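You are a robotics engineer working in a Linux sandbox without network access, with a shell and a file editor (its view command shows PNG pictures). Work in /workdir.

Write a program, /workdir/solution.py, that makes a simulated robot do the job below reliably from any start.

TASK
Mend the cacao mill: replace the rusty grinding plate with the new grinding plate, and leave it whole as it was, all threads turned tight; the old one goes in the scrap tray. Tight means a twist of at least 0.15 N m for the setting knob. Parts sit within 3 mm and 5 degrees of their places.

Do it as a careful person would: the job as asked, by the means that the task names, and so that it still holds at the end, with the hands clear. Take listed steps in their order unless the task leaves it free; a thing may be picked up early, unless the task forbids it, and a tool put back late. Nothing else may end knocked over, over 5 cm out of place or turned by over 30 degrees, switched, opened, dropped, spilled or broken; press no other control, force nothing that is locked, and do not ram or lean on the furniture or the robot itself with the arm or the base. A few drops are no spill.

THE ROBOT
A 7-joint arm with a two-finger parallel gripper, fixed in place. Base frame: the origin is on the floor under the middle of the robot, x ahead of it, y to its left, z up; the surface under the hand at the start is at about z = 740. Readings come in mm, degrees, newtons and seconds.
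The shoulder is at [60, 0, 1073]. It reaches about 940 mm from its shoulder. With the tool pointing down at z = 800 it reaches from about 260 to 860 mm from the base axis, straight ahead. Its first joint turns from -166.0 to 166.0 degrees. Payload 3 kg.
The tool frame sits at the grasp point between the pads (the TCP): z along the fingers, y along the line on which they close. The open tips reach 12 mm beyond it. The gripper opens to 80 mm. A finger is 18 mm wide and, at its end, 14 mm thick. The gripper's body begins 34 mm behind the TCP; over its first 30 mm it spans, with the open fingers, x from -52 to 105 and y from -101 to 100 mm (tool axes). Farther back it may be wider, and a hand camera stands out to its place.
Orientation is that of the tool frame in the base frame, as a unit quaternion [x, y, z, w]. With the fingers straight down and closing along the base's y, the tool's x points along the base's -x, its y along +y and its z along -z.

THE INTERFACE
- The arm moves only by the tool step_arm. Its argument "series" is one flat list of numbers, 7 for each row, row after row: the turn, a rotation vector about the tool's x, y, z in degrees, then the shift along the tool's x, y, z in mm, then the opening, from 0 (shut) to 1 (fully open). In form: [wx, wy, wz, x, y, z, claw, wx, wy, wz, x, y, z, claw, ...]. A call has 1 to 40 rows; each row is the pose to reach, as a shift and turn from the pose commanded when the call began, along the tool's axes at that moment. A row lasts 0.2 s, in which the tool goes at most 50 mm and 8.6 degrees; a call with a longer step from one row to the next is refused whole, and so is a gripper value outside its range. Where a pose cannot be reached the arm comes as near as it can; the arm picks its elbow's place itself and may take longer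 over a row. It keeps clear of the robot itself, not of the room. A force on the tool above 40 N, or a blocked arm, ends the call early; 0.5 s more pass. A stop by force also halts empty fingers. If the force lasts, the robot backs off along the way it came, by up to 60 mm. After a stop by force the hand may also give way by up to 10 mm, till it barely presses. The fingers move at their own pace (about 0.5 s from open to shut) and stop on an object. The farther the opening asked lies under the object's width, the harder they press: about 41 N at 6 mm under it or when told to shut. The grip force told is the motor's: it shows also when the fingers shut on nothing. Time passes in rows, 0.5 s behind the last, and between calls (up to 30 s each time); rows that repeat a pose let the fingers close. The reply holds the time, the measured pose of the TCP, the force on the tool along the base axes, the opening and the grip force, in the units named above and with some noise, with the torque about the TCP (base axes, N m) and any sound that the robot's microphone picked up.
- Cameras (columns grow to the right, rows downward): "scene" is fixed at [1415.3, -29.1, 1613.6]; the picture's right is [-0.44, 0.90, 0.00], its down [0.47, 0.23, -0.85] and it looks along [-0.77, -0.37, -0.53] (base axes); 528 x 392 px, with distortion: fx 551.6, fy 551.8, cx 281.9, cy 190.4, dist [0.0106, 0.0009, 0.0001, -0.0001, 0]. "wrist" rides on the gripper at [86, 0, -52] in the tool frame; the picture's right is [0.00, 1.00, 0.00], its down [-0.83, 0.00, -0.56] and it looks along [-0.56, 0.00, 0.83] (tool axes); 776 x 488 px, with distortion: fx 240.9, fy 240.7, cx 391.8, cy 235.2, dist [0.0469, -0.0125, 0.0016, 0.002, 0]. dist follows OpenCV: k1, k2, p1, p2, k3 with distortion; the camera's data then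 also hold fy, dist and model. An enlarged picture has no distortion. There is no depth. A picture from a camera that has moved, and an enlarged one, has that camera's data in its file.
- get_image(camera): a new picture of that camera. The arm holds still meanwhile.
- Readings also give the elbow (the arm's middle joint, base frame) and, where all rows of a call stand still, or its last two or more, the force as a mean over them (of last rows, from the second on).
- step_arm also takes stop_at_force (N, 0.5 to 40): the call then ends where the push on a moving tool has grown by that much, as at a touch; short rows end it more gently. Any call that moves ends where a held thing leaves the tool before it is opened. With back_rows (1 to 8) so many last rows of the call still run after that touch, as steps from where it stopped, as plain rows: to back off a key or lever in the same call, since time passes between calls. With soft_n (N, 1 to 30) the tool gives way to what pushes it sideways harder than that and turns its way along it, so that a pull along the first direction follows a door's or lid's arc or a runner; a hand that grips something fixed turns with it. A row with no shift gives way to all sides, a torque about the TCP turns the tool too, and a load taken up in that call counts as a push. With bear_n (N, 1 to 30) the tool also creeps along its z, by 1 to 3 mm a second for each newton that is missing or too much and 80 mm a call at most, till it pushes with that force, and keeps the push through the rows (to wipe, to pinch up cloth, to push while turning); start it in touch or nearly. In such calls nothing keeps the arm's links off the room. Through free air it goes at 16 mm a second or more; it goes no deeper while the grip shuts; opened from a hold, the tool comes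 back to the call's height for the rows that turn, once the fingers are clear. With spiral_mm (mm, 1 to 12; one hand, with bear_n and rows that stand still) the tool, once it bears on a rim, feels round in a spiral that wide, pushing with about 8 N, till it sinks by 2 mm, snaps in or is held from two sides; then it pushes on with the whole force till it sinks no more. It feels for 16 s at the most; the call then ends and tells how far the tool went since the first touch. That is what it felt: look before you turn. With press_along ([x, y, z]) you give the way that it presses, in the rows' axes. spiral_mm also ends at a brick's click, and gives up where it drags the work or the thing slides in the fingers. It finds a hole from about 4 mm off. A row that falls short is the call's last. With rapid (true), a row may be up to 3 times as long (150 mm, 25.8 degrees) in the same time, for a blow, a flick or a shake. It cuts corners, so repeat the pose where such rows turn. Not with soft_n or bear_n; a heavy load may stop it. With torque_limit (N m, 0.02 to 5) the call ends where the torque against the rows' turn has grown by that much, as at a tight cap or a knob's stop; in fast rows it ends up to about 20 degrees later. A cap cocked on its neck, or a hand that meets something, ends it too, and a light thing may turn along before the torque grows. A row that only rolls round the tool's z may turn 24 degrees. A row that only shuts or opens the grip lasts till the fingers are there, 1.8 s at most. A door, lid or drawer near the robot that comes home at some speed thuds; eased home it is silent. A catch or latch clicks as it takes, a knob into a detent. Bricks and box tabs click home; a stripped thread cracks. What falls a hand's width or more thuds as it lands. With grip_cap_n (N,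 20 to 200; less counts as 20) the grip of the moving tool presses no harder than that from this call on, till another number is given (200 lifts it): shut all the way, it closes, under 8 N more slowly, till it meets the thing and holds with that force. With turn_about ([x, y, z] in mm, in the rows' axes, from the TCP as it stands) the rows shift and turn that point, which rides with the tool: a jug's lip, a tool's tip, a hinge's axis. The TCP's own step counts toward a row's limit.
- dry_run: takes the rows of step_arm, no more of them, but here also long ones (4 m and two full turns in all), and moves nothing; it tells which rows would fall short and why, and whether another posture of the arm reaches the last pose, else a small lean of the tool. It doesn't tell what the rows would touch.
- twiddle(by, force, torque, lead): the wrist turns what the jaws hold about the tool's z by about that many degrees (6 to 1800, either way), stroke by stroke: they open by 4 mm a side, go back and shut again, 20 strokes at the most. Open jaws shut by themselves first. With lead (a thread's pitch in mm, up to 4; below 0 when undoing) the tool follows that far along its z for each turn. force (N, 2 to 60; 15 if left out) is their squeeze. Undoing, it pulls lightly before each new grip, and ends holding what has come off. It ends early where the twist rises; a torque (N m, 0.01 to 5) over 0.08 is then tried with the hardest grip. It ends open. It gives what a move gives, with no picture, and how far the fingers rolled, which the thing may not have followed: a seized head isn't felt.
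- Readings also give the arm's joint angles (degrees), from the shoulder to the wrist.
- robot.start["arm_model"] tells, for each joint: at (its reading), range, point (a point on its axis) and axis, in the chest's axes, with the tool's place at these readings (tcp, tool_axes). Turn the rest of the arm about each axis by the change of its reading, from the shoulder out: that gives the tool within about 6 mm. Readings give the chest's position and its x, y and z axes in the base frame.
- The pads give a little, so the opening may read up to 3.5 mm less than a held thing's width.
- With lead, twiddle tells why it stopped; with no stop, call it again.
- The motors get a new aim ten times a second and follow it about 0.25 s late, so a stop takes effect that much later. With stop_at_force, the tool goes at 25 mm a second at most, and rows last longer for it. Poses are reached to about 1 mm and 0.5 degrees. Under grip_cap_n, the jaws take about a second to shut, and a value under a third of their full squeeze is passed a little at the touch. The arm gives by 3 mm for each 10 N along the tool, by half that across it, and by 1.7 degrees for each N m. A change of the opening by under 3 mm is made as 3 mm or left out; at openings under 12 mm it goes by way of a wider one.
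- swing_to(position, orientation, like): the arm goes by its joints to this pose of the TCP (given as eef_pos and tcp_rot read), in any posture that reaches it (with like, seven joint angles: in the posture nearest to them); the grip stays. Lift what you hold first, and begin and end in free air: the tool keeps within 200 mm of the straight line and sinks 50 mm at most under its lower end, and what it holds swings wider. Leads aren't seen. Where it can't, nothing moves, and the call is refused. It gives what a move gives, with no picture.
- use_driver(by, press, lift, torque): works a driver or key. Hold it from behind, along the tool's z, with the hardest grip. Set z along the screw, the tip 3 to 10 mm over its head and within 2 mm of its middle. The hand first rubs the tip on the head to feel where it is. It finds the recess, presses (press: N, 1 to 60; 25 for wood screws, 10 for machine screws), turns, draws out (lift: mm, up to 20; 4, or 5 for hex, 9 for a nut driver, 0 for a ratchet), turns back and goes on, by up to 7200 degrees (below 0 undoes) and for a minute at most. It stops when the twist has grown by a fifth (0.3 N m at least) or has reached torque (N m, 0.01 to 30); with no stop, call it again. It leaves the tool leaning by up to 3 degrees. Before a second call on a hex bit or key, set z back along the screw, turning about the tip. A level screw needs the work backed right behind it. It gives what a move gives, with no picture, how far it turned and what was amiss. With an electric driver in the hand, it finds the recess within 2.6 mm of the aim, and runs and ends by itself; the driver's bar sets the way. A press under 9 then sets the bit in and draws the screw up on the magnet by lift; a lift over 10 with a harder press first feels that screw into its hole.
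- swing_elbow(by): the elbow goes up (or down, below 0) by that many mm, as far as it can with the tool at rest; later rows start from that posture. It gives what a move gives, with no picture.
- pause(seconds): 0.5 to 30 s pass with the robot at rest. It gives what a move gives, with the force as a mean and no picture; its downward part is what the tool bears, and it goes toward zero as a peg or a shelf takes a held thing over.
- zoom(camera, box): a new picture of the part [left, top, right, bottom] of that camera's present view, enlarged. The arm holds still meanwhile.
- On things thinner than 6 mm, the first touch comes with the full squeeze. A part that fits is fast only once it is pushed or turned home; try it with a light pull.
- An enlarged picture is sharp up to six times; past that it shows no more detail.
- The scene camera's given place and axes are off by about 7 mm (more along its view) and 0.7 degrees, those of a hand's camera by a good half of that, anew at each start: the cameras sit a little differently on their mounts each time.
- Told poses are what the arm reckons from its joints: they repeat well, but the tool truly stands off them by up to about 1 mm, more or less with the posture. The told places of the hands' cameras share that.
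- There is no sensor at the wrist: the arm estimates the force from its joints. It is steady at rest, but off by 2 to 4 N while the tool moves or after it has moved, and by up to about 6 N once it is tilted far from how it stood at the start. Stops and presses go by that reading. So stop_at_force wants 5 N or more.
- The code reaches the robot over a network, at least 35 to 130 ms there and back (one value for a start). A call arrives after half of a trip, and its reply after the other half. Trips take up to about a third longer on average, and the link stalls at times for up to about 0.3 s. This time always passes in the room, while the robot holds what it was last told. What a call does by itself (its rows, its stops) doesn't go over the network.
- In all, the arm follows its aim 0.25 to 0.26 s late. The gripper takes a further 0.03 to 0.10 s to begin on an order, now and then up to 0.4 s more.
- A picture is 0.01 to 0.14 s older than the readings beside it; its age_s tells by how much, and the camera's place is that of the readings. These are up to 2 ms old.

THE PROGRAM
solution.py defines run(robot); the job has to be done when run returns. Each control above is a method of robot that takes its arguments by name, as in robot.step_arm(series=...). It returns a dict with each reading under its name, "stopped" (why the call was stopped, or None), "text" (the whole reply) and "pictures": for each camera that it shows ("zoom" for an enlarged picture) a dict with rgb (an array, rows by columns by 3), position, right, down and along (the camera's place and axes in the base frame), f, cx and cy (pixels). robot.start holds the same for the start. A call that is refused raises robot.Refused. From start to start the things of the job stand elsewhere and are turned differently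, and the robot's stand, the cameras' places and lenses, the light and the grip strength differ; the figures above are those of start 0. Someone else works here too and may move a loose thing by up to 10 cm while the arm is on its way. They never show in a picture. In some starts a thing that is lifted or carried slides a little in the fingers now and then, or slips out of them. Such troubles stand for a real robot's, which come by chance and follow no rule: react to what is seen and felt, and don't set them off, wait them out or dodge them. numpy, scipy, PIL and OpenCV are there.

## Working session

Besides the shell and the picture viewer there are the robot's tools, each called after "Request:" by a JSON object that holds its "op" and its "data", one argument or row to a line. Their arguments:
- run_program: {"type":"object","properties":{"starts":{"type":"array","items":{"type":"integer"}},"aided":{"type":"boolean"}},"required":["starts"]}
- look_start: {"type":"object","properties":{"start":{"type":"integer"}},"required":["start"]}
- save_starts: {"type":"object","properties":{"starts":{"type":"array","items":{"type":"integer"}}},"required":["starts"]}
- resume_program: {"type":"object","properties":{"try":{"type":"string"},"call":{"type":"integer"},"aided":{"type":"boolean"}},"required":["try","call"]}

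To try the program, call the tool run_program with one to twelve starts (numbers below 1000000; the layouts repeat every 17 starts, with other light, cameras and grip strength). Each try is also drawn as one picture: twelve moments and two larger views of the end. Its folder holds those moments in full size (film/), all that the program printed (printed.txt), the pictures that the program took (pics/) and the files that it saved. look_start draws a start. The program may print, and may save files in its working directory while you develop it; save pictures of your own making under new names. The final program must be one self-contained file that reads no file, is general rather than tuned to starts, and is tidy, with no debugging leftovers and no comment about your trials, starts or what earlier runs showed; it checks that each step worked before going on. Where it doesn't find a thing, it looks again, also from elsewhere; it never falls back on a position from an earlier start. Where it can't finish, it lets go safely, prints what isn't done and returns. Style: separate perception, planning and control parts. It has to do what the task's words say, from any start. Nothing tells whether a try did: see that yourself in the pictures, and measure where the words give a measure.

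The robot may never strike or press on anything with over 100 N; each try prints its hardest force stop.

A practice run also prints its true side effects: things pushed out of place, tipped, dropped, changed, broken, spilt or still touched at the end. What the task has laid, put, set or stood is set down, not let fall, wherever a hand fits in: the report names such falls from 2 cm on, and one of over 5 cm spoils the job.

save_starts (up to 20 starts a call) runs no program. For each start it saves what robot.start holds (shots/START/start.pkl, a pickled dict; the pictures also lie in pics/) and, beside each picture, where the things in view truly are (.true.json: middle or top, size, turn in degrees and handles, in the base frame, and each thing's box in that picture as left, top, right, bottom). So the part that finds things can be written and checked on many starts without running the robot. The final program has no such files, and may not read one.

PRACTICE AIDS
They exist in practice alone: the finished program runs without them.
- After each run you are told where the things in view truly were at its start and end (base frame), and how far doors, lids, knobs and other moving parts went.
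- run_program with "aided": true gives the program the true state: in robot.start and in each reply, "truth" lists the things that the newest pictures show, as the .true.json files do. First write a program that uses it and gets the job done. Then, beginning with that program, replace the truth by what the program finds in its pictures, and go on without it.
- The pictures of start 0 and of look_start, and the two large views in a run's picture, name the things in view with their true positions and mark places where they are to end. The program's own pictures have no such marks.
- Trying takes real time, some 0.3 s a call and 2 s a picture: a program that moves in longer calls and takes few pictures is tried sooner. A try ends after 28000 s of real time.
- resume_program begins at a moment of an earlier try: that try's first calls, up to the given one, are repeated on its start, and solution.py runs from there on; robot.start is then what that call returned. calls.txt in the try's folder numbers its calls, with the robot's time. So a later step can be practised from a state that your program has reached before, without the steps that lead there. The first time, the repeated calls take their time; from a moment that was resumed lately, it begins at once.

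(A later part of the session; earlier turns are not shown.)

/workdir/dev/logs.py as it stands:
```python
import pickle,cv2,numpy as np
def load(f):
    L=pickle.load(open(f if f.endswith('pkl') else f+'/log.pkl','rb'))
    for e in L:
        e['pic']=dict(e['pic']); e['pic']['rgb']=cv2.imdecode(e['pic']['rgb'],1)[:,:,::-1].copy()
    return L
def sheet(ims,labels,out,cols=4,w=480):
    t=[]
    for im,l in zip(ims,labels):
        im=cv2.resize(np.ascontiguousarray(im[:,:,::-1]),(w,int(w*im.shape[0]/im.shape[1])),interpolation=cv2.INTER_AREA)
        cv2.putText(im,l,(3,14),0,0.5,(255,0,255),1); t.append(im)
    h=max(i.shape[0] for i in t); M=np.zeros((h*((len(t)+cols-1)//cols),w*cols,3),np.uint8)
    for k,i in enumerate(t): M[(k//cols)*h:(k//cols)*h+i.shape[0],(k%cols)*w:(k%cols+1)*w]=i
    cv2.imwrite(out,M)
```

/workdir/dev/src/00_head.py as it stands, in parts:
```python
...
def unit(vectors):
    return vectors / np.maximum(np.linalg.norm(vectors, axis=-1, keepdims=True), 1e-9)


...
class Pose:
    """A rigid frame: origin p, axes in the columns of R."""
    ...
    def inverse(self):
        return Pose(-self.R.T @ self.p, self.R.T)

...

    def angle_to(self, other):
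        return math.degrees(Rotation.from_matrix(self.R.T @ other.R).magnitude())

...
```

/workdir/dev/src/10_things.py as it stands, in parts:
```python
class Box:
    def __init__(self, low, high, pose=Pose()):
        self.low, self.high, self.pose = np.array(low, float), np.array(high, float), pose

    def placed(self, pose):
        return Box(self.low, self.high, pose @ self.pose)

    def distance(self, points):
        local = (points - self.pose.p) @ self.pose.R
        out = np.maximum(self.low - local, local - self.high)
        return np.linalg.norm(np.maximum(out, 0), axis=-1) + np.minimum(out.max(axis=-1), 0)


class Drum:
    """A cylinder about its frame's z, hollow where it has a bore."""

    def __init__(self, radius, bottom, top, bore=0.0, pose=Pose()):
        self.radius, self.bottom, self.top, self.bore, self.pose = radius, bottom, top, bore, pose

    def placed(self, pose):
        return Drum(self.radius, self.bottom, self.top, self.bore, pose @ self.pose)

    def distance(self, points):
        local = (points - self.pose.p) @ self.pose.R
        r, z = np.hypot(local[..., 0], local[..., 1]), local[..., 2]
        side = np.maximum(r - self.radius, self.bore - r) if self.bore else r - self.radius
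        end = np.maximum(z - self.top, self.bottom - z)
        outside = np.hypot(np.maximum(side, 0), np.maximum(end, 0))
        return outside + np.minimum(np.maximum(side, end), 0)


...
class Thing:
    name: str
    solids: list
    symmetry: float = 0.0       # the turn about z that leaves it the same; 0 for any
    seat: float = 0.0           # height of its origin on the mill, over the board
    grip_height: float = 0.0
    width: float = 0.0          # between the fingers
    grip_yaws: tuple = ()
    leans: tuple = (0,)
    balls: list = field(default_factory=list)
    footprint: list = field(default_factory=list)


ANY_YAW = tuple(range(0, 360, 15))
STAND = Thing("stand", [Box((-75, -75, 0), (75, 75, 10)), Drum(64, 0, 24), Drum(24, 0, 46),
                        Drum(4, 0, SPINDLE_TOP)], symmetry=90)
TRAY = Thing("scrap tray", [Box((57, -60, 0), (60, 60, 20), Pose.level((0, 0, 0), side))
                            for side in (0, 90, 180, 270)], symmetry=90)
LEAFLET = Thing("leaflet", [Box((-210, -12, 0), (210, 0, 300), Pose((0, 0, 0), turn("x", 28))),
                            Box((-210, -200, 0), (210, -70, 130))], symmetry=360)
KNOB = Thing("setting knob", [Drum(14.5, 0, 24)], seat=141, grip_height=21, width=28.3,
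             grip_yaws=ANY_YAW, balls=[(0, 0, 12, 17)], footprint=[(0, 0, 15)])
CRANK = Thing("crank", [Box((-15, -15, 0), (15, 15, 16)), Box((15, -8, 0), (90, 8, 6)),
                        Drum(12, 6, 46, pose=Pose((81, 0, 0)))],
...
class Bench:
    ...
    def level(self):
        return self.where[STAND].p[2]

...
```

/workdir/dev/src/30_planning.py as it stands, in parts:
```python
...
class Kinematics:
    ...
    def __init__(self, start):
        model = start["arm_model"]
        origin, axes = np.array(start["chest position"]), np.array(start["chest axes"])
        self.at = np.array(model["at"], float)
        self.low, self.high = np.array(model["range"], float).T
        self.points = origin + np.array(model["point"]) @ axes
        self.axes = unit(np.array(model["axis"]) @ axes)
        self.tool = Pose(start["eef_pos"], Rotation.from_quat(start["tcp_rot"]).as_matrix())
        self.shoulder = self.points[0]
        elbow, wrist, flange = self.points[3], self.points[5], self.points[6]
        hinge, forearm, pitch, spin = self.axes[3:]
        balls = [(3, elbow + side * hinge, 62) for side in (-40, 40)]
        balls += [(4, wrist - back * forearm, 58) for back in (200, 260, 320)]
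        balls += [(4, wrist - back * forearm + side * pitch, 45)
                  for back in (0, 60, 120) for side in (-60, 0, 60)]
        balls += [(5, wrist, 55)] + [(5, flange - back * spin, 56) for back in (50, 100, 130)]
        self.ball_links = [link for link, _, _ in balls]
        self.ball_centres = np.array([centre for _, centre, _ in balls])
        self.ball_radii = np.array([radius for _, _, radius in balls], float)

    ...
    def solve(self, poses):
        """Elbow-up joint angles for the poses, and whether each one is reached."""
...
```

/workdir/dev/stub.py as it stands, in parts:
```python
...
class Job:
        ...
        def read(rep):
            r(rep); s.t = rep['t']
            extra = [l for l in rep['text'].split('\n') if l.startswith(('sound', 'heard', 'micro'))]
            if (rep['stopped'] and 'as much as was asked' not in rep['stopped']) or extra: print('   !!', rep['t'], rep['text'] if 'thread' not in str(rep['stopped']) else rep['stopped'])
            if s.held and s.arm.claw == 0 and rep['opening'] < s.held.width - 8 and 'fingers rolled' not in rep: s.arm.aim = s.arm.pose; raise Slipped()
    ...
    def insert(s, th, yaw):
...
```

View /tmp/a.png

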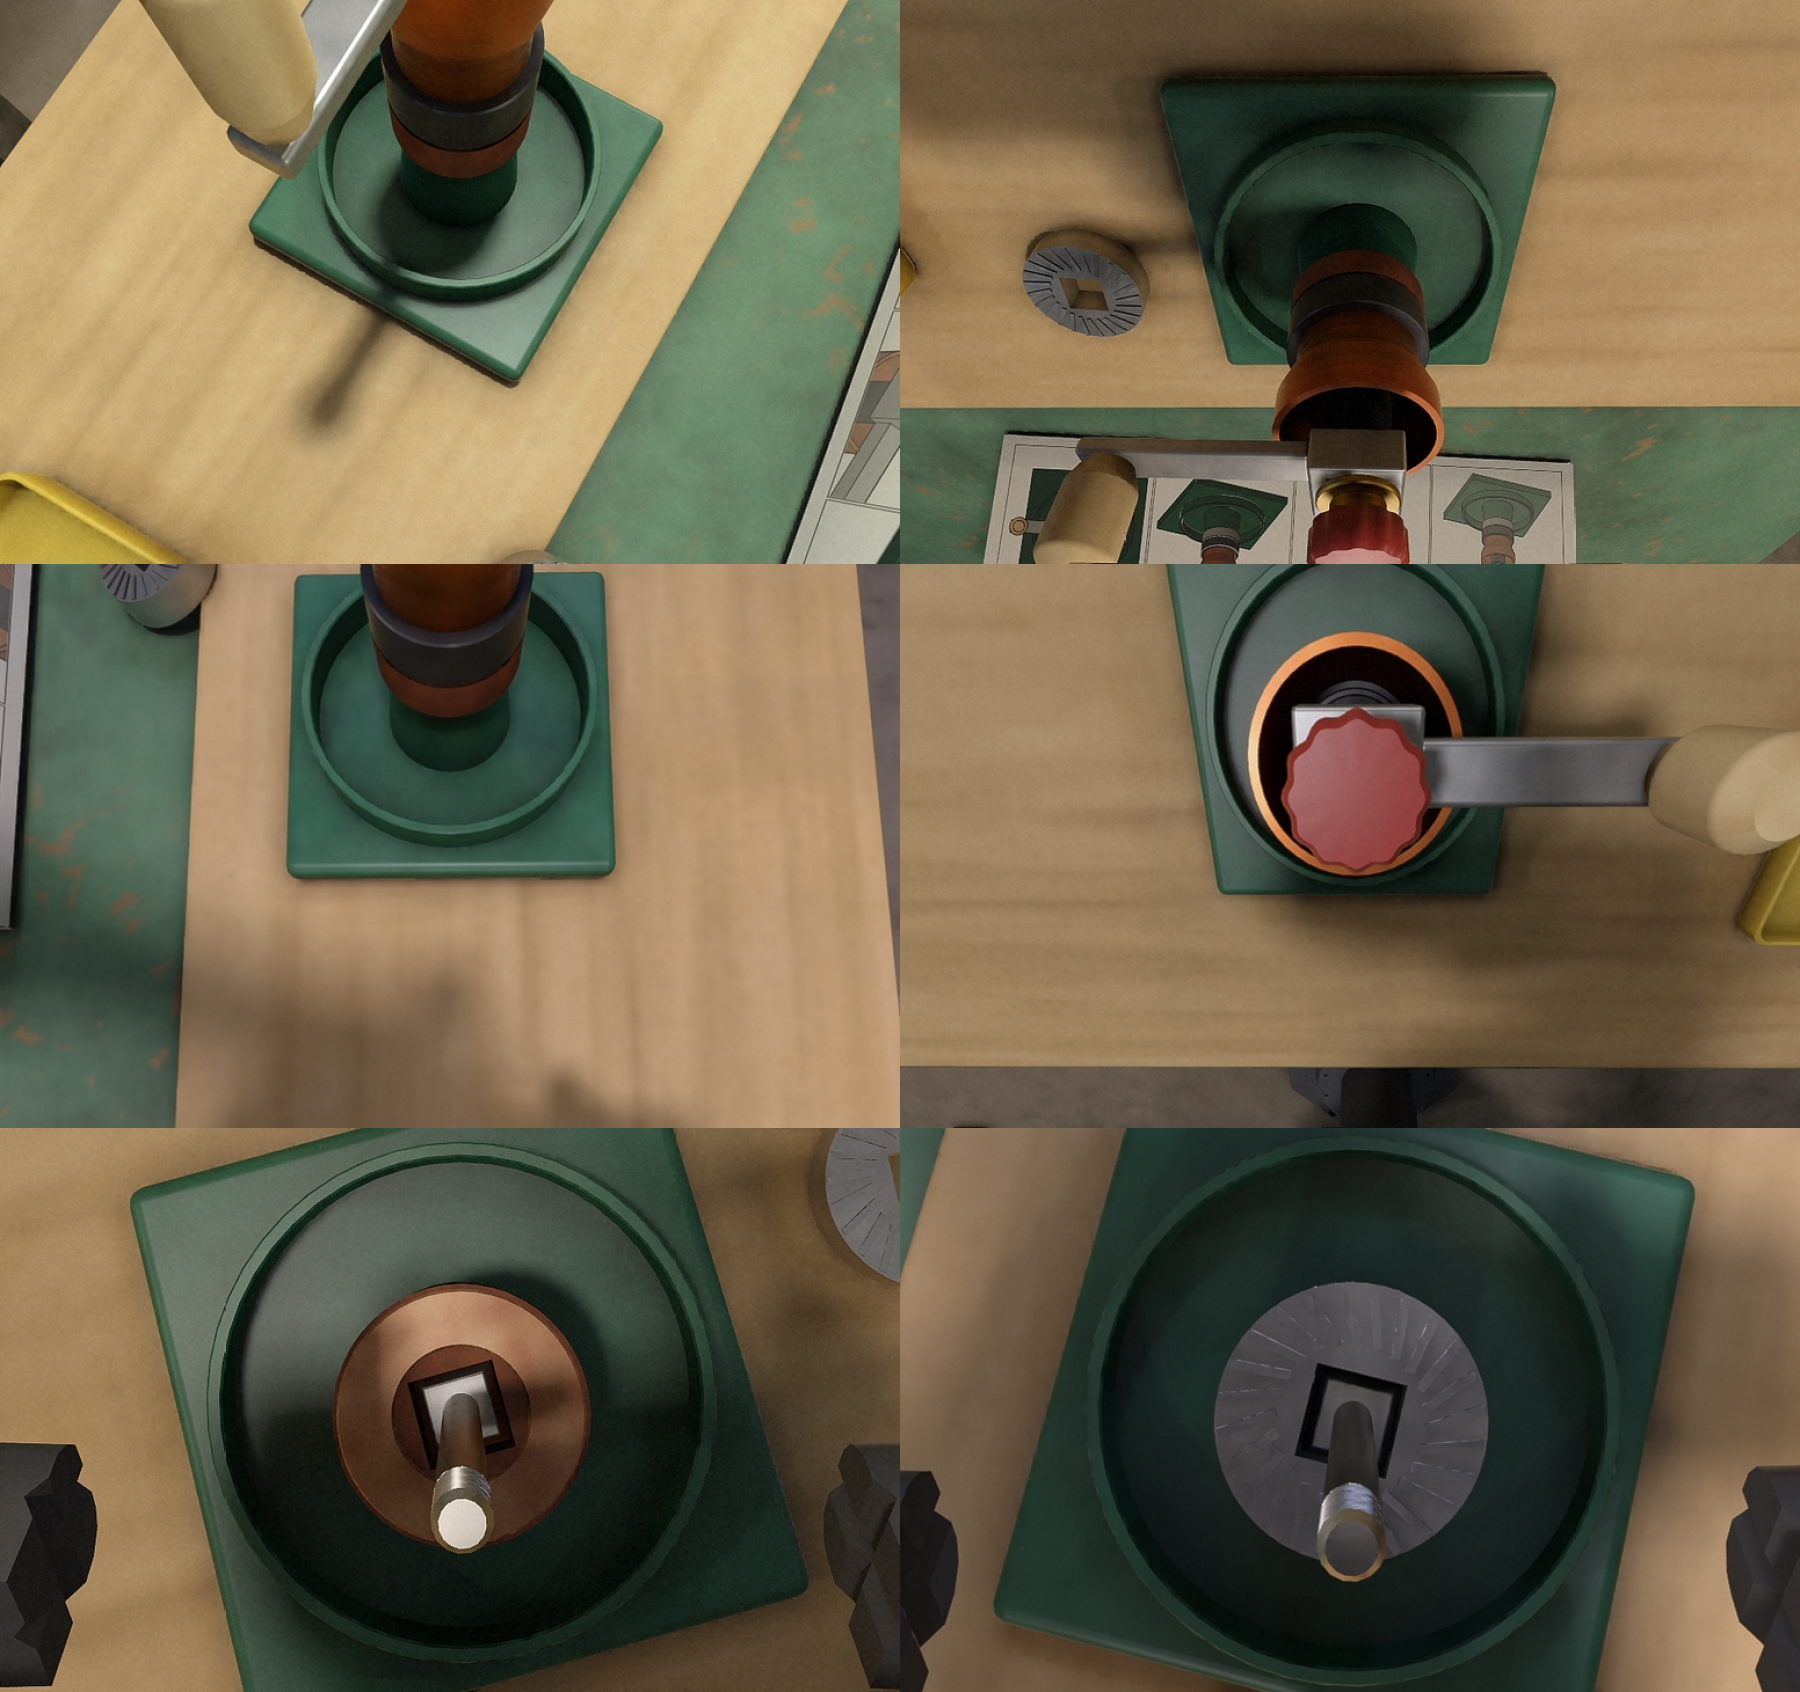

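```bash
cd /workdir; cat > dev/src/20_perception.py <<'E'
# =============================================================================================
# Perception
# =============================================================================================

class View:
    """A picture with its camera.  `mount` corrects the place that is told for the camera."""

    def __init__(self, picture, mount=Pose(), near=()):
        axes = np.column_stack([picture["right"], picture["down"], picture["along"]])
        self.camera = Pose(picture["position"], Rotation.from_matrix(axes).as_matrix()) @ mount
        self.focal = np.array([picture["f"], picture.get("fy", picture["f"])])
        self.centre = np.array([picture["cx"], picture["cy"]])
        self.distortion = np.array(picture.get("dist", np.zeros(5)), float)
        self.rgb = picture["rgb"]
        self.size = np.array(self.rgb.shape[1::-1])
        self.near = list(near)      # solids of the hand that are in the way

    def pixels(self, local):
        """Where points, given in the camera's frame, appear."""
        x, y = np.moveaxis(local[..., :2] / np.maximum(local[..., 2:], 1e-3), -1, 0)
        k1, k2, p1, p2, _ = self.distortion
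        r2 = np.minimum(x * x + y * y, 4.0)
        bulge = 1 + k1 * r2 + k2 * r2 * r2
        bent = [x * bulge + 2 * p1 * x * y + p2 * (r2 + 2 * x * x),
                y * bulge + 2 * p2 * x * y + p1 * (r2 + 2 * y * y)]
        return np.stack(bent, axis=-1) * self.focal + self.centre

    def project(self, points):
        return self.pixels(self.camera.inverse() @ points)

    def holds(self, pixels, border=2):
        return ((pixels > border) & (pixels < self.size - 1 - border)).all(axis=-1)

    def hides(self, points, solids):
        """Which points have one of the solids between them and the camera."""
        sight = unit(self.camera.p - points)
        steps = points[:, None] + np.arange(1.0, 125.0, 2.5)[:, None] * sight[:, None]
        hidden = np.zeros(len(points), bool)
        for solid in solids:
            hidden |= solid.distance(steps).min(axis=1) < -0.25
        return hidden

    @staticmethod
    def sample(image, pixels):
        pixels = pixels.astype(np.float32)
        return cv2.remap(image, pixels[..., 0], pixels[..., 1], cv2.INTER_LINEAR,
                         borderMode=cv2.BORDER_REPLICATE)

    @functools.cached_property
    def tones(self):
        """Lightness and two hues, as logarithms, so that shade leaves the hues alone."""
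        logs = np.log(cv2.GaussianBlur(self.rgb.astype(np.float32), (0, 0), 1.1) + 12)
        return logs @ np.float32([[1 / 3, 1, 0], [1 / 3, -1, -1], [1 / 3, 0, 1]])

    @functools.cached_property
    def slopes(self):
        weighted = self.tones * np.float32([1.0, 1.8, 1.5])
        return [cv2.Sobel(weighted, -1, *order, scale=1 / 8) for order in ((1, 0), (0, 1))]


class Trace:
    """The picture's edges that run beside the expected outline of a thing."""

    PEAKS = 5

    def __init__(self, view, thing, local, others, reach):
        """`local` is the thing's pose in the camera's frame; `reach` how far to look, in mm."""
        pose = view.camera @ local
        points, tangents = thing.outline(local.inverse().p)
        solids = [solid.placed(pose) for solid in thing.solids] + list(others) + view.near
        seen = view.holds(view.pixels(local @ points)) & ((local @ points)[:, 2] > 25)
        seen[seen] = ~view.hides(pose @ points[seen], solids)
        self.view, self.points, tangents = view, points[seen], tangents[seen]
        self.base = view.pixels(local @ self.points)
        along = unit(view.pixels(local @ (self.points + 0.1 * tangents)) - self.base)
        self.normals = along[:, ::-1] * [1, -1]
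        self.scale = view.focal[0] / (local @ self.points)[:, 2]
        self.peaks = self.strengths = np.zeros((0, self.PEAKS))
        if seen.any():
            self.find_peaks(along, reach)

    def find_peaks(self, along, reach):
        half = math.ceil(reach * self.scale.max()) + 5
        steps = np.arange(-half, half + 1.0)
        across = self.base[:, None] + steps[:, None] * self.normals[:, None]
        by_x, by_y = (sum(self.view.sample(slope, across + side * along[:, None])
                          for side in (-2, 0, 2)) / 3 for slope in self.view.slopes)
        rise, run = (np.linalg.norm(by_x * way[:, None, :1] + by_y * way[:, None, 1:], axis=-1)
                     for way in (self.normals, along))
        sharp = rise - cv2.morphologyEx(rise, cv2.MORPH_OPEN, np.ones((1, 11), np.uint8))
        left, middle, right = rise[:, :-2], rise[:, 1:-1], rise[:, 2:]
        strength = np.maximum(sharp - run - 0.004, 0)[:, 1:-1] * (middle > left) * (middle >= right)
        place = steps[1:-1] + 0.5 * (right - left) / np.maximum(2 * middle - left - right, 1e-6)
        best = np.argsort(-strength, axis=1)[:, :self.PEAKS]
        strength = np.take_along_axis(strength, best, axis=1)
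        self.peaks = np.take_along_axis(place, best, axis=1) / self.scale[:, None]
        self.strengths = strength / (strength + 0.02)

    def offsets(self, local):
        """How far each outline point moves across the outline, in mm, for another pose."""
        moved = self.view.pixels(local @ self.points) - self.base
        return (moved * self.normals).sum(axis=1) / self.scale


class Fit:
    """Finds the unknowns that lay the outlines of things on the edges in the pictures.

    A sighting is (view, thing, other solids, place), where place(unknowns) gives the thing's
    pose in the camera's frame.  `spread` tells how far each unknown may be from `first`.
    """

    def __init__(self, sightings, spread, first=None, reach=None):
        self.sightings, self.spread = sightings, np.array(spread, float)
        self.unknowns = np.zeros(len(spread)) if first is None else np.array(first, float)
        self.support = 0.0
        if reach and self.trace(reach):
            self.search(reach)
        for width in (0.7, 0.4):
            if self.trace(2.5):
                change, self.support = self.refine(np.zeros(len(spread)), (1.5 * width, width))
                self.unknowns = self.unknowns + change

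    def trace(self, reach):
        traces, slopes = [], []
        for view, thing, others, place in self.sightings:
            trace = Trace(view, thing, place(self.unknowns), others, reach)
            traces.append(trace)
            slopes.append(np.column_stack([trace.offsets(place(self.unknowns + step)) / 0.05
                                           for step in 0.05 * np.eye(len(self.spread))]))
        self.slopes = np.vstack(slopes)
        self.peaks = np.vstack([trace.peaks for trace in traces])
        self.strengths = np.vstack([trace.strengths for trace in traces])
        self.pixel = np.concatenate([1 / trace.scale for trace in traces])[:, None]
        return len(self.peaks) >= 20

    def agreement(self, changes, width):
        """For each change, outline point and peak: how well the peak agrees."""
        miss = self.peaks - (changes @ self.slopes.T)[..., None]
        return self.strengths * np.exp(-0.5 * miss ** 2 / (width ** 2 + 0.5 * self.pixel ** 2)), miss

    def search(self, reach):
        """Tries changes all over the spread, and follows the best few home."""
        changes = np.random.default_rng(0).uniform(-1, 1, (1500, len(self.spread))) * self.spread
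        changes[:300] *= np.linspace(0, 1, 300)[:, None]
        width = max(0.6, reach / 10)
        scores = np.concatenate([self.agreement(part, width)[0].max(axis=2).mean(axis=1)
                                 for part in np.split(changes, 15)])
        homes = [self.refine(changes[k], (width, 0.7 * width, 0.5)) for k in np.argsort(-scores)[:12]]
        self.unknowns = self.unknowns + max(homes, key=lambda home: home[1])[0]

    def refine(self, change, widths):
        prior = np.diag(1 / self.spread ** 2)
        for width in np.repeat(widths, 4):
            agreement, miss = self.agreement(change, width)
            shares = agreement ** 2
            pull = (shares * miss).sum(axis=1) / (shares.sum(axis=1) + 1e-12)
            weighted = self.slopes.T * agreement.max(axis=1) * 0.3 / (width ** 2 + self.pixel[:, 0] ** 2)
            change = change + np.linalg.solve(weighted @ self.slopes + prior,
                                              weighted @ pull - prior @ (self.unknowns + change))
        return change, float(self.agreement(change, 0.45)[0].max(axis=1).mean())


E
python - <<'E'
p='/workdir/dev/src/00_head.py'; s=open(p).read()
s=s.replace('''    def angle_to(self''','''    def nudged(self, change):
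        """Shifted by (x, y, z) and turned by a rotation vector, both in its own axes."""
        return self @ Pose(change[:3], Rotation.from_rotvec(change[3:], degrees=True).as_matrix())

    def angle_to(self''')
i=s.index("class Box:"); j=s.index("class Drum")
s=s[:i]+'''class Box:
    """A box, grown by `rounding` on every side."""

    def __init__(self, low, high, pose=Pose(), rounding=0.0):
        self.low, self.high = np.array(low, float), np.array(high, float)
        self.pose, self.rounding = pose, rounding

    def placed(self, pose):
        return Box(self.low, self.high, pose @ self.pose, self.rounding)

    def distance(self, points):
        local = (points - self.pose.p) @ self.pose.R
        out = np.maximum(self.low - local, local - self.high)
        outside = np.linalg.norm(np.maximum(out, 0), axis=-1)
        return outside + np.minimum(out.max(axis=-1), 0) - self.rounding


'''+s[j:]
s=s.rstrip()+'''


def line(a, b, radius=0.0, step=1.5):
    """Rows of (point, tangent, radius) along an edge; with a radius, along a round bar."""
    a, b = np.array(a, float), np.array(b, float)
    count = max(2, round(np.linalg.norm(b - a) / step))
    shares = (np.arange(count)[:, None] + 0.5) / count
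    return np.hstack([a + shares * (b - a), np.tile([*unit(b - a), radius], (count, 1))])


def square(half, z, radius=0.0, step=1.5):
    corners = [(half, half, z), (-half, half, z), (-half, -half, z), (half, -half, z)]
    return np.vstack([line(corners[k - 1], corners[k], radius, step) for k in range(4)])


def ring(radius, z, x=0.0, step=2.0):
    angles = np.linspace(0, 2 * math.pi, round(2 * math.pi * radius / step), endpoint=False)
    cos, sin, zero = np.cos(angles), np.sin(angles), 0 * angles
    return np.column_stack([x + radius * cos, radius * sin, zero + z, -sin, cos, zero, zero])


def sides(radius, bottom, top, x=0.0, step=1.5):
    return line((x, 0, bottom), (x, 0, top), radius, step)


'''
open(p,'w').write(s)
p='/workdir/dev/src/10_things.py'; s=open(p).read()
s=s.replace('''    footprint: list = field(default_factory=list)
''','''    footprint: list = field(default_factory=list)
    edges: list = field(default_factory=list)

    def outline(self, eye):
        """Points and tangents of the edges; round bars show theirs where the sight grazes them."""
        rows = np.vstack(self.edges)
        rows = np.vstack([rows, rows[rows[:, 6] > 0] * [1, 1, 1, 1, 1, 1, -1]])
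        points, tangents, radii = rows[:, :3], rows[:, 3:6], rows[:, 6:]
        aside = np.cross(tangents, eye - points)
        sine = np.clip(radii / (np.linalg.norm(aside, axis=1, keepdims=True) + 1e-6), -1, 1)
        toward = np.cross(unit(aside), tangents)
        return points + radii * (unit(aside) * np.sqrt(1 - sine ** 2) + toward * sine), tangents
''')
open(p,'w').write(s)
E
cat > dev/pv.py <<'E'
"""dev access to the perception sources"""
import sys,glob; sys.path.insert(0,'/workdir/dev')
for f in sorted(glob.glob('/workdir/dev/src/[0-3]*.py')): exec(compile(open(f).read(),f,'exec'))
from logs import load,sheet
np.set_printoptions(suppress=True,linewidth=170,precision=2)
def draw(view,thing,local,others=(),im=None,col=(0,255,255)):
    t=Trace(view,thing,local,others,2.5); im=view.rgb.copy() if im is None else im
    if len(t.base):
        a=(t.strengths*np.exp(-.5*t.peaks**2/(.45**2+.5/t.scale[:,None]**2))).max(1)
        for u,w in zip(t.base,a): cv2.circle(im,tuple((u*8).round().astype(int)),8,col if w>.3 else (255,0,255),-1,cv2.LINE_AA,3)
    return im
RUNS=['008_start0','010_start4','010_start5','010_start7','011_start1','011_start22','011_start23','011_start24','011_start32']
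E
cat > /tmp/c1.py <<'E'
import sys; sys.path.insert(0,'/workdir/dev')
from pv import *
def stand(h=75,t=10,rho=3,ro=64,ri=60,zr=24):
    return Thing('s',[Box((-h+rho,-h+rho,rho),(h-rho,h-rho,t-rho),rounding=rho),Drum(ro,0,zr,bore=ri),Drum(24,0,46),Drum(28,46,100),Drum(29.5,100,118),Drum(17,118,165),Box((0,-8,125),(90,8,131)),Drum(12,131,171,pose=Pose((81,0,0)))],
      edges=[square(h-rho,rho,rho,4),square(h-rho,t-rho,rho,4),ring(ro,zr,step=4),ring(ri,zr,step=4)])
if __name__=='__main__':
  ims=[];lab=[]
  for r in RUNS[4:7]:
    L=load('/workdir/runs/'+r); S=stand()
    for e in L:
        if e['tag']!='calibzoom': continue
        m=e['truth']['mill runner']; P=Pose.level(m['centre'][:2]+[752],m['yaw']); v=View(e['pic']); c=v.camera.inverse()
        f=Fit([(v,S,(),lambda x:c@P.nudged([*x[:3],0,0,x[3]]))],[9,9,9,3],reach=13)
        x=f.unknowns; print(r,x,round(f.support,2)); ims.append(draw(v,S,c@P.nudged([*x[:3],0,0,x[3]]))); lab.append(r)
  sheet(ims[:6],lab,'/tmp/a.png',2,900)
E
time python /tmp/c1.py
```

```text
Traceback (most recent call last):
  File "<stdin>", line 7, in <module>
ValueError: substring not found
Traceback (most recent call last):
  File "/tmp/c1.py", line 9, in <module>
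    L=load('/workdir/runs/'+r); S=stand()
                                  ~~~~~^^
  File "/tmp/c1.py", line 4, in stand
    return Thing('s',[Box((-h+rho,-h+rho,rho),(h-rho,h-rho,t-rho),rounding=rho),Drum(ro,0,zr,bore=ri),Drum(24,0,46),Drum(28,46,100),Drum(29.5,100,118),Drum(17,118,165),Box((0,-8,125),(90,8,131)),Drum(12,131,171,pose=Pose((81,0,0)))],
                      ~~~^^^^^^^^^^^^^^^^^^^^^^^^^^^^^^^^^^^^^^^^^^^^^^^^^^^^^^
TypeError: Box.__init__() got an unexpected keyword argument 'rounding'

real	0m1.052s
user	0m1.062s
sys	0m0.102s
```

View /tmp/a.png

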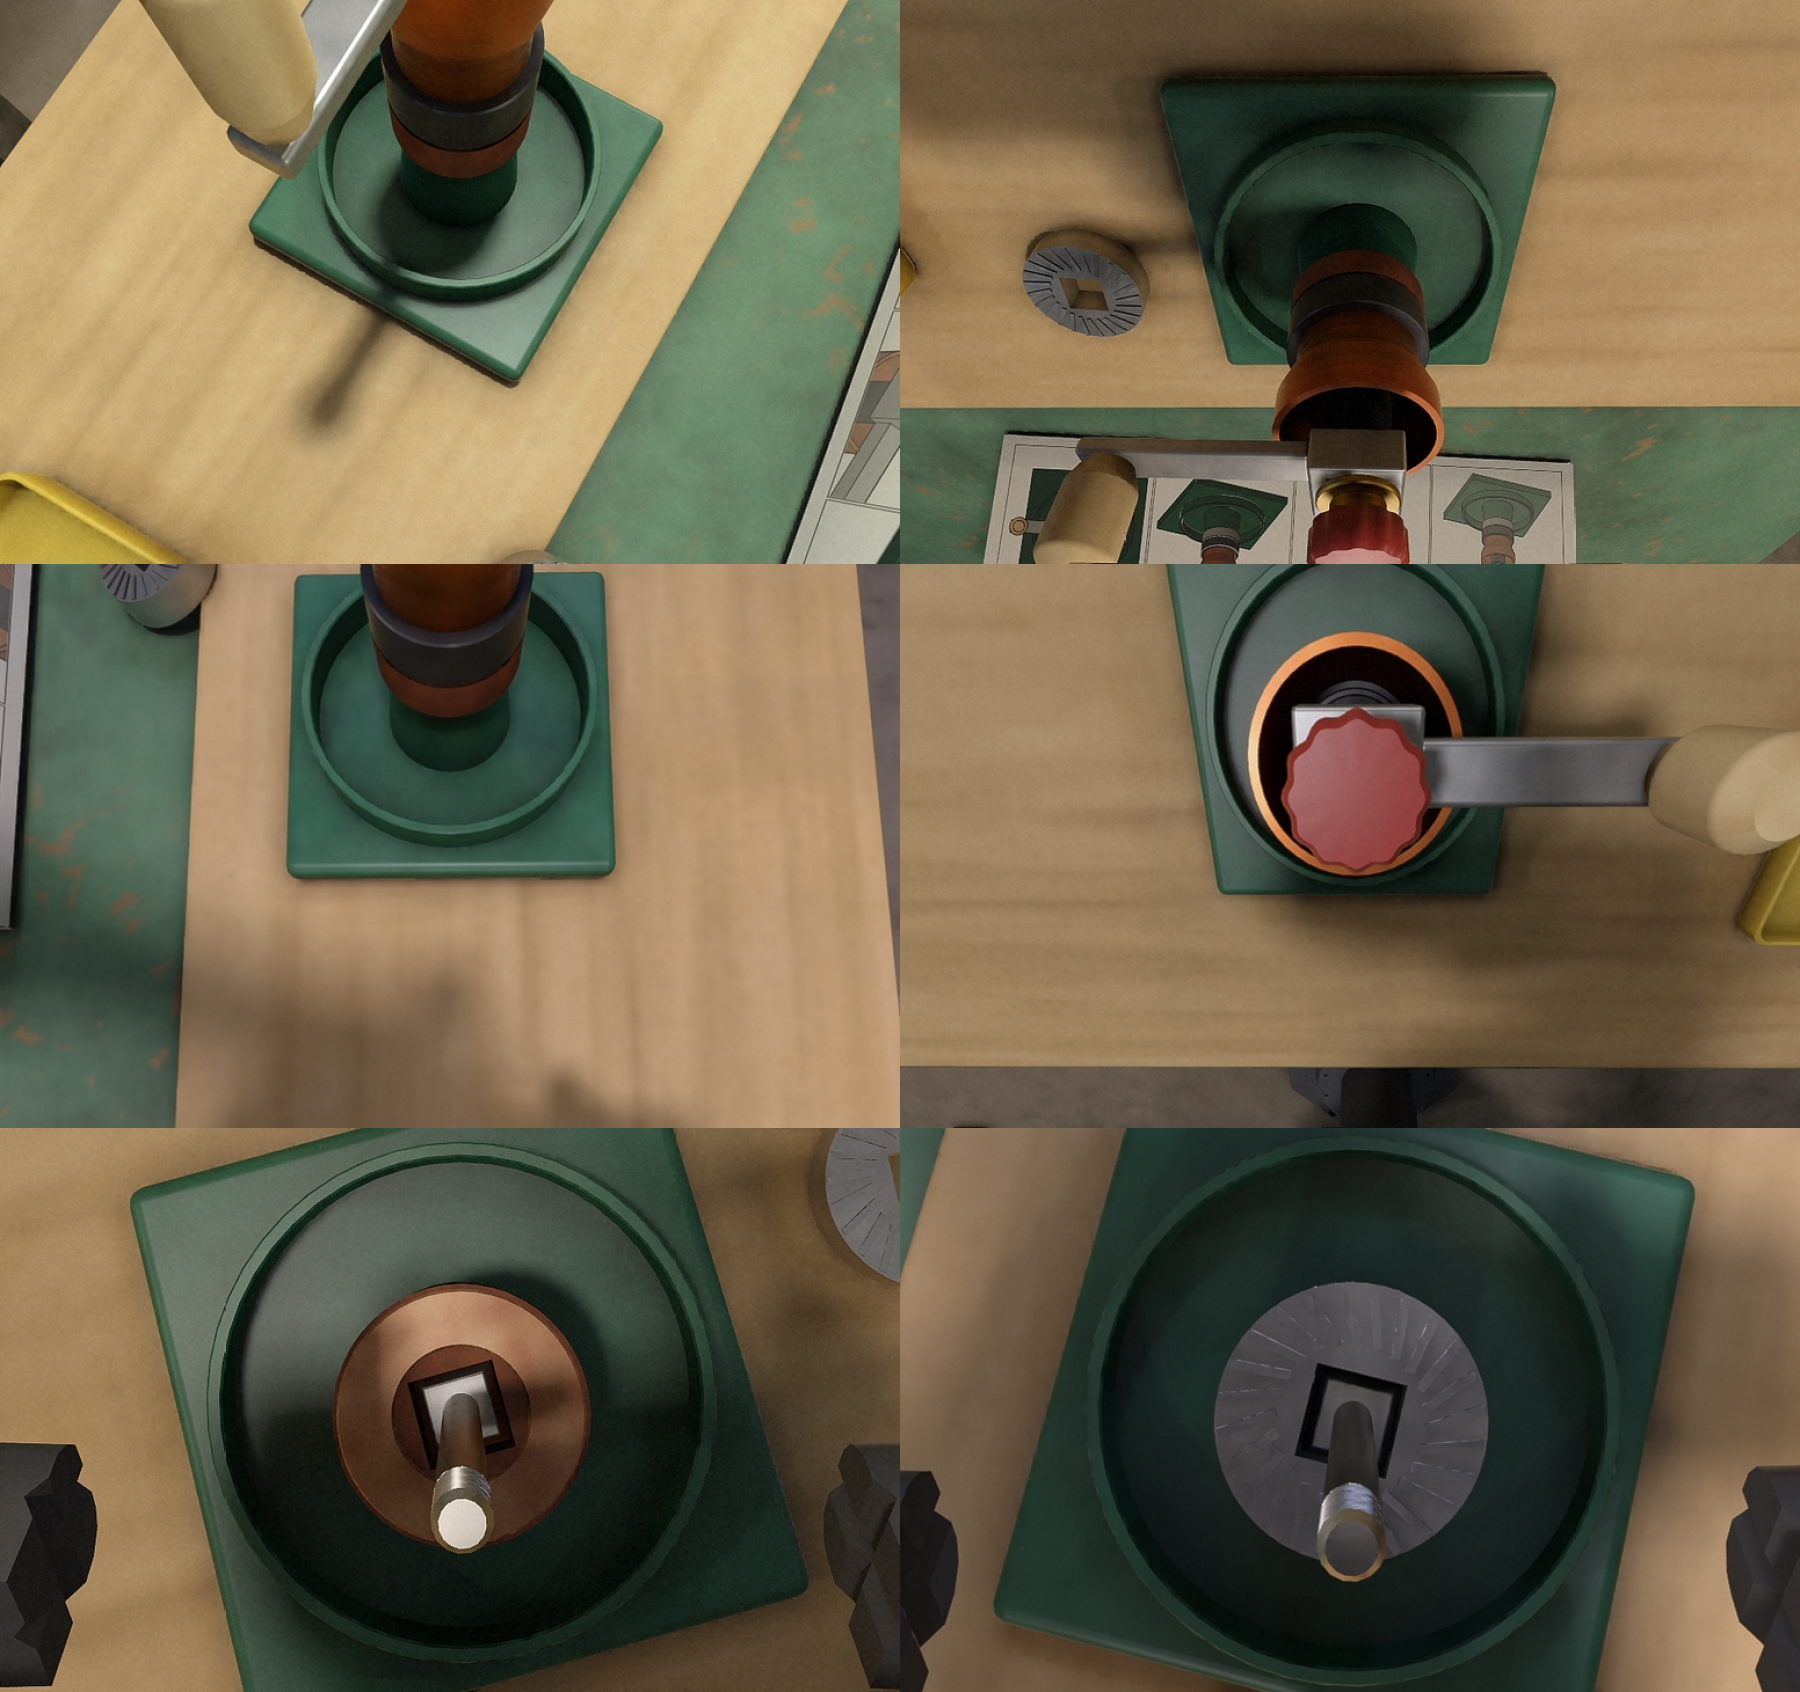

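```bash
cd /workdir; python - <<'E'
p='/workdir/dev/src/00_head.py'; s=open(p).read()
s=s.replace('''    def angle_to(self''','''    def nudged(self, change):
        """Shifted by (x, y, z) and turned by a rotation vector, both in its own axes."""
        return self @ Pose(change[:3], Rotation.from_rotvec(change[3:], degrees=True).as_matrix())

    def angle_to(self''')
open(p,'w').write(s)
p='/workdir/dev/src/10_things.py'; s=open(p).read()
i=s.index("class Box:"); j=s.index("class Drum")
s=s[:i]+'''class Box:
    """A box, grown by `rounding` on every side."""

    def __init__(self, low, high, pose=Pose(), rounding=0.0):
        self.low, self.high = np.array(low, float), np.array(high, float)
        self.pose, self.rounding = pose, rounding

    def placed(self, pose):
        return Box(self.low, self.high, pose @ self.pose, self.rounding)

    def distance(self, points):
        local = (points - self.pose.p) @ self.pose.R
        out = np.maximum(self.low - local, local - self.high)
        outside = np.linalg.norm(np.maximum(out, 0), axis=-1)
        return outside + np.minimum(out.max(axis=-1), 0) - self.rounding


'''+s[j:]
i=s.index("# ======")
s=s[:i]+'''def line(a, b, radius=0.0, step=1.5):
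    """Rows of (point, tangent, radius) along an edge; with a radius, along a round bar."""
    a, b = np.array(a, float), np.array(b, float)
    count = max(2, round(np.linalg.norm(b - a) / step))
    shares = (np.arange(count)[:, None] + 0.5) / count
    return np.hstack([a + shares * (b - a), np.tile([*unit(b - a), radius], (count, 1))])


def square(half, z, radius=0.0, step=1.5):
    corners = [(half, half, z), (-half, half, z), (-half, -half, z), (half, -half, z)]
    return np.vstack([line(corners[k - 1], corners[k], radius, step) for k in range(4)])


def ring(radius, z, x=0.0, step=2.0):
    angles = np.linspace(0, 2 * math.pi, round(2 * math.pi * radius / step), endpoint=False)
    cos, sin, zero = np.cos(angles), np.sin(angles), 0 * angles
    return np.column_stack([x + radius * cos, radius * sin, zero + z, -sin, cos, zero, zero])


def sides(radius, bottom, top, x=0.0, step=1.5):
    return line((x, 0, bottom), (x, 0, top), radius, step)


'''+s[i:]
s=s.replace('''    footprint: list = field(default_factory=list)
''','''    footprint: list = field(default_factory=list)
    edges: list = field(default_factory=list)

    def outline(self, eye):
        """Points and tangents of the edges; round bars show theirs where the sight grazes them."""
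        rows = np.vstack(self.edges)
        rows = np.vstack([rows, rows[rows[:, 6] > 0] * [1, 1, 1, 1, 1, 1, -1]])
        points, tangents, radii = rows[:, :3], rows[:, 3:6], rows[:, 6:]
        aside = np.cross(tangents, eye - points)
        sine = np.clip(radii / (np.linalg.norm(aside, axis=1, keepdims=True) + 1e-6), -1, 1)
        toward = np.cross(unit(aside), tangents)
        return points + radii * (unit(aside) * np.sqrt(1 - sine ** 2) + toward * sine), tangents
''')
open(p,'w').write(s)
E
time python /tmp/c1.py
```

```text
011_start1 [-0.17  2.05  4.38  0.35] 0.57
011_start1 [-2.    4.48  2.52  0.29] 0.67
011_start1 [-1.02 -1.01  4.08  0.43] 0.55
011_start1 [ 0.79 -2.49  3.41  0.2 ] 0.68
011_start22 [ 2.08  2.21 -3.94  0.1 ] 0.66
011_start22 [-1.33  4.03 -0.76 -0.07] 0.63
011_start22 [-2.5  -1.55 -1.39 -0.12] 0.6
011_start22 [ 3.8  -2.37 -1.84  0.1 ] 0.65
011_start23 [ 0.68 -5.89 -7.17 -0.76] 0.69
011_start23 [-1.39 -4.47 -7.9  -0.87] 0.59
011_start23 [ 5.4  -2.   -7.13 -1.03] 0.62
011_start23 [ 1.04  4.16 -8.02 -0.88] 0.66
real	0m3.794s
user	0m3.642s
sys	0m0.271s
```

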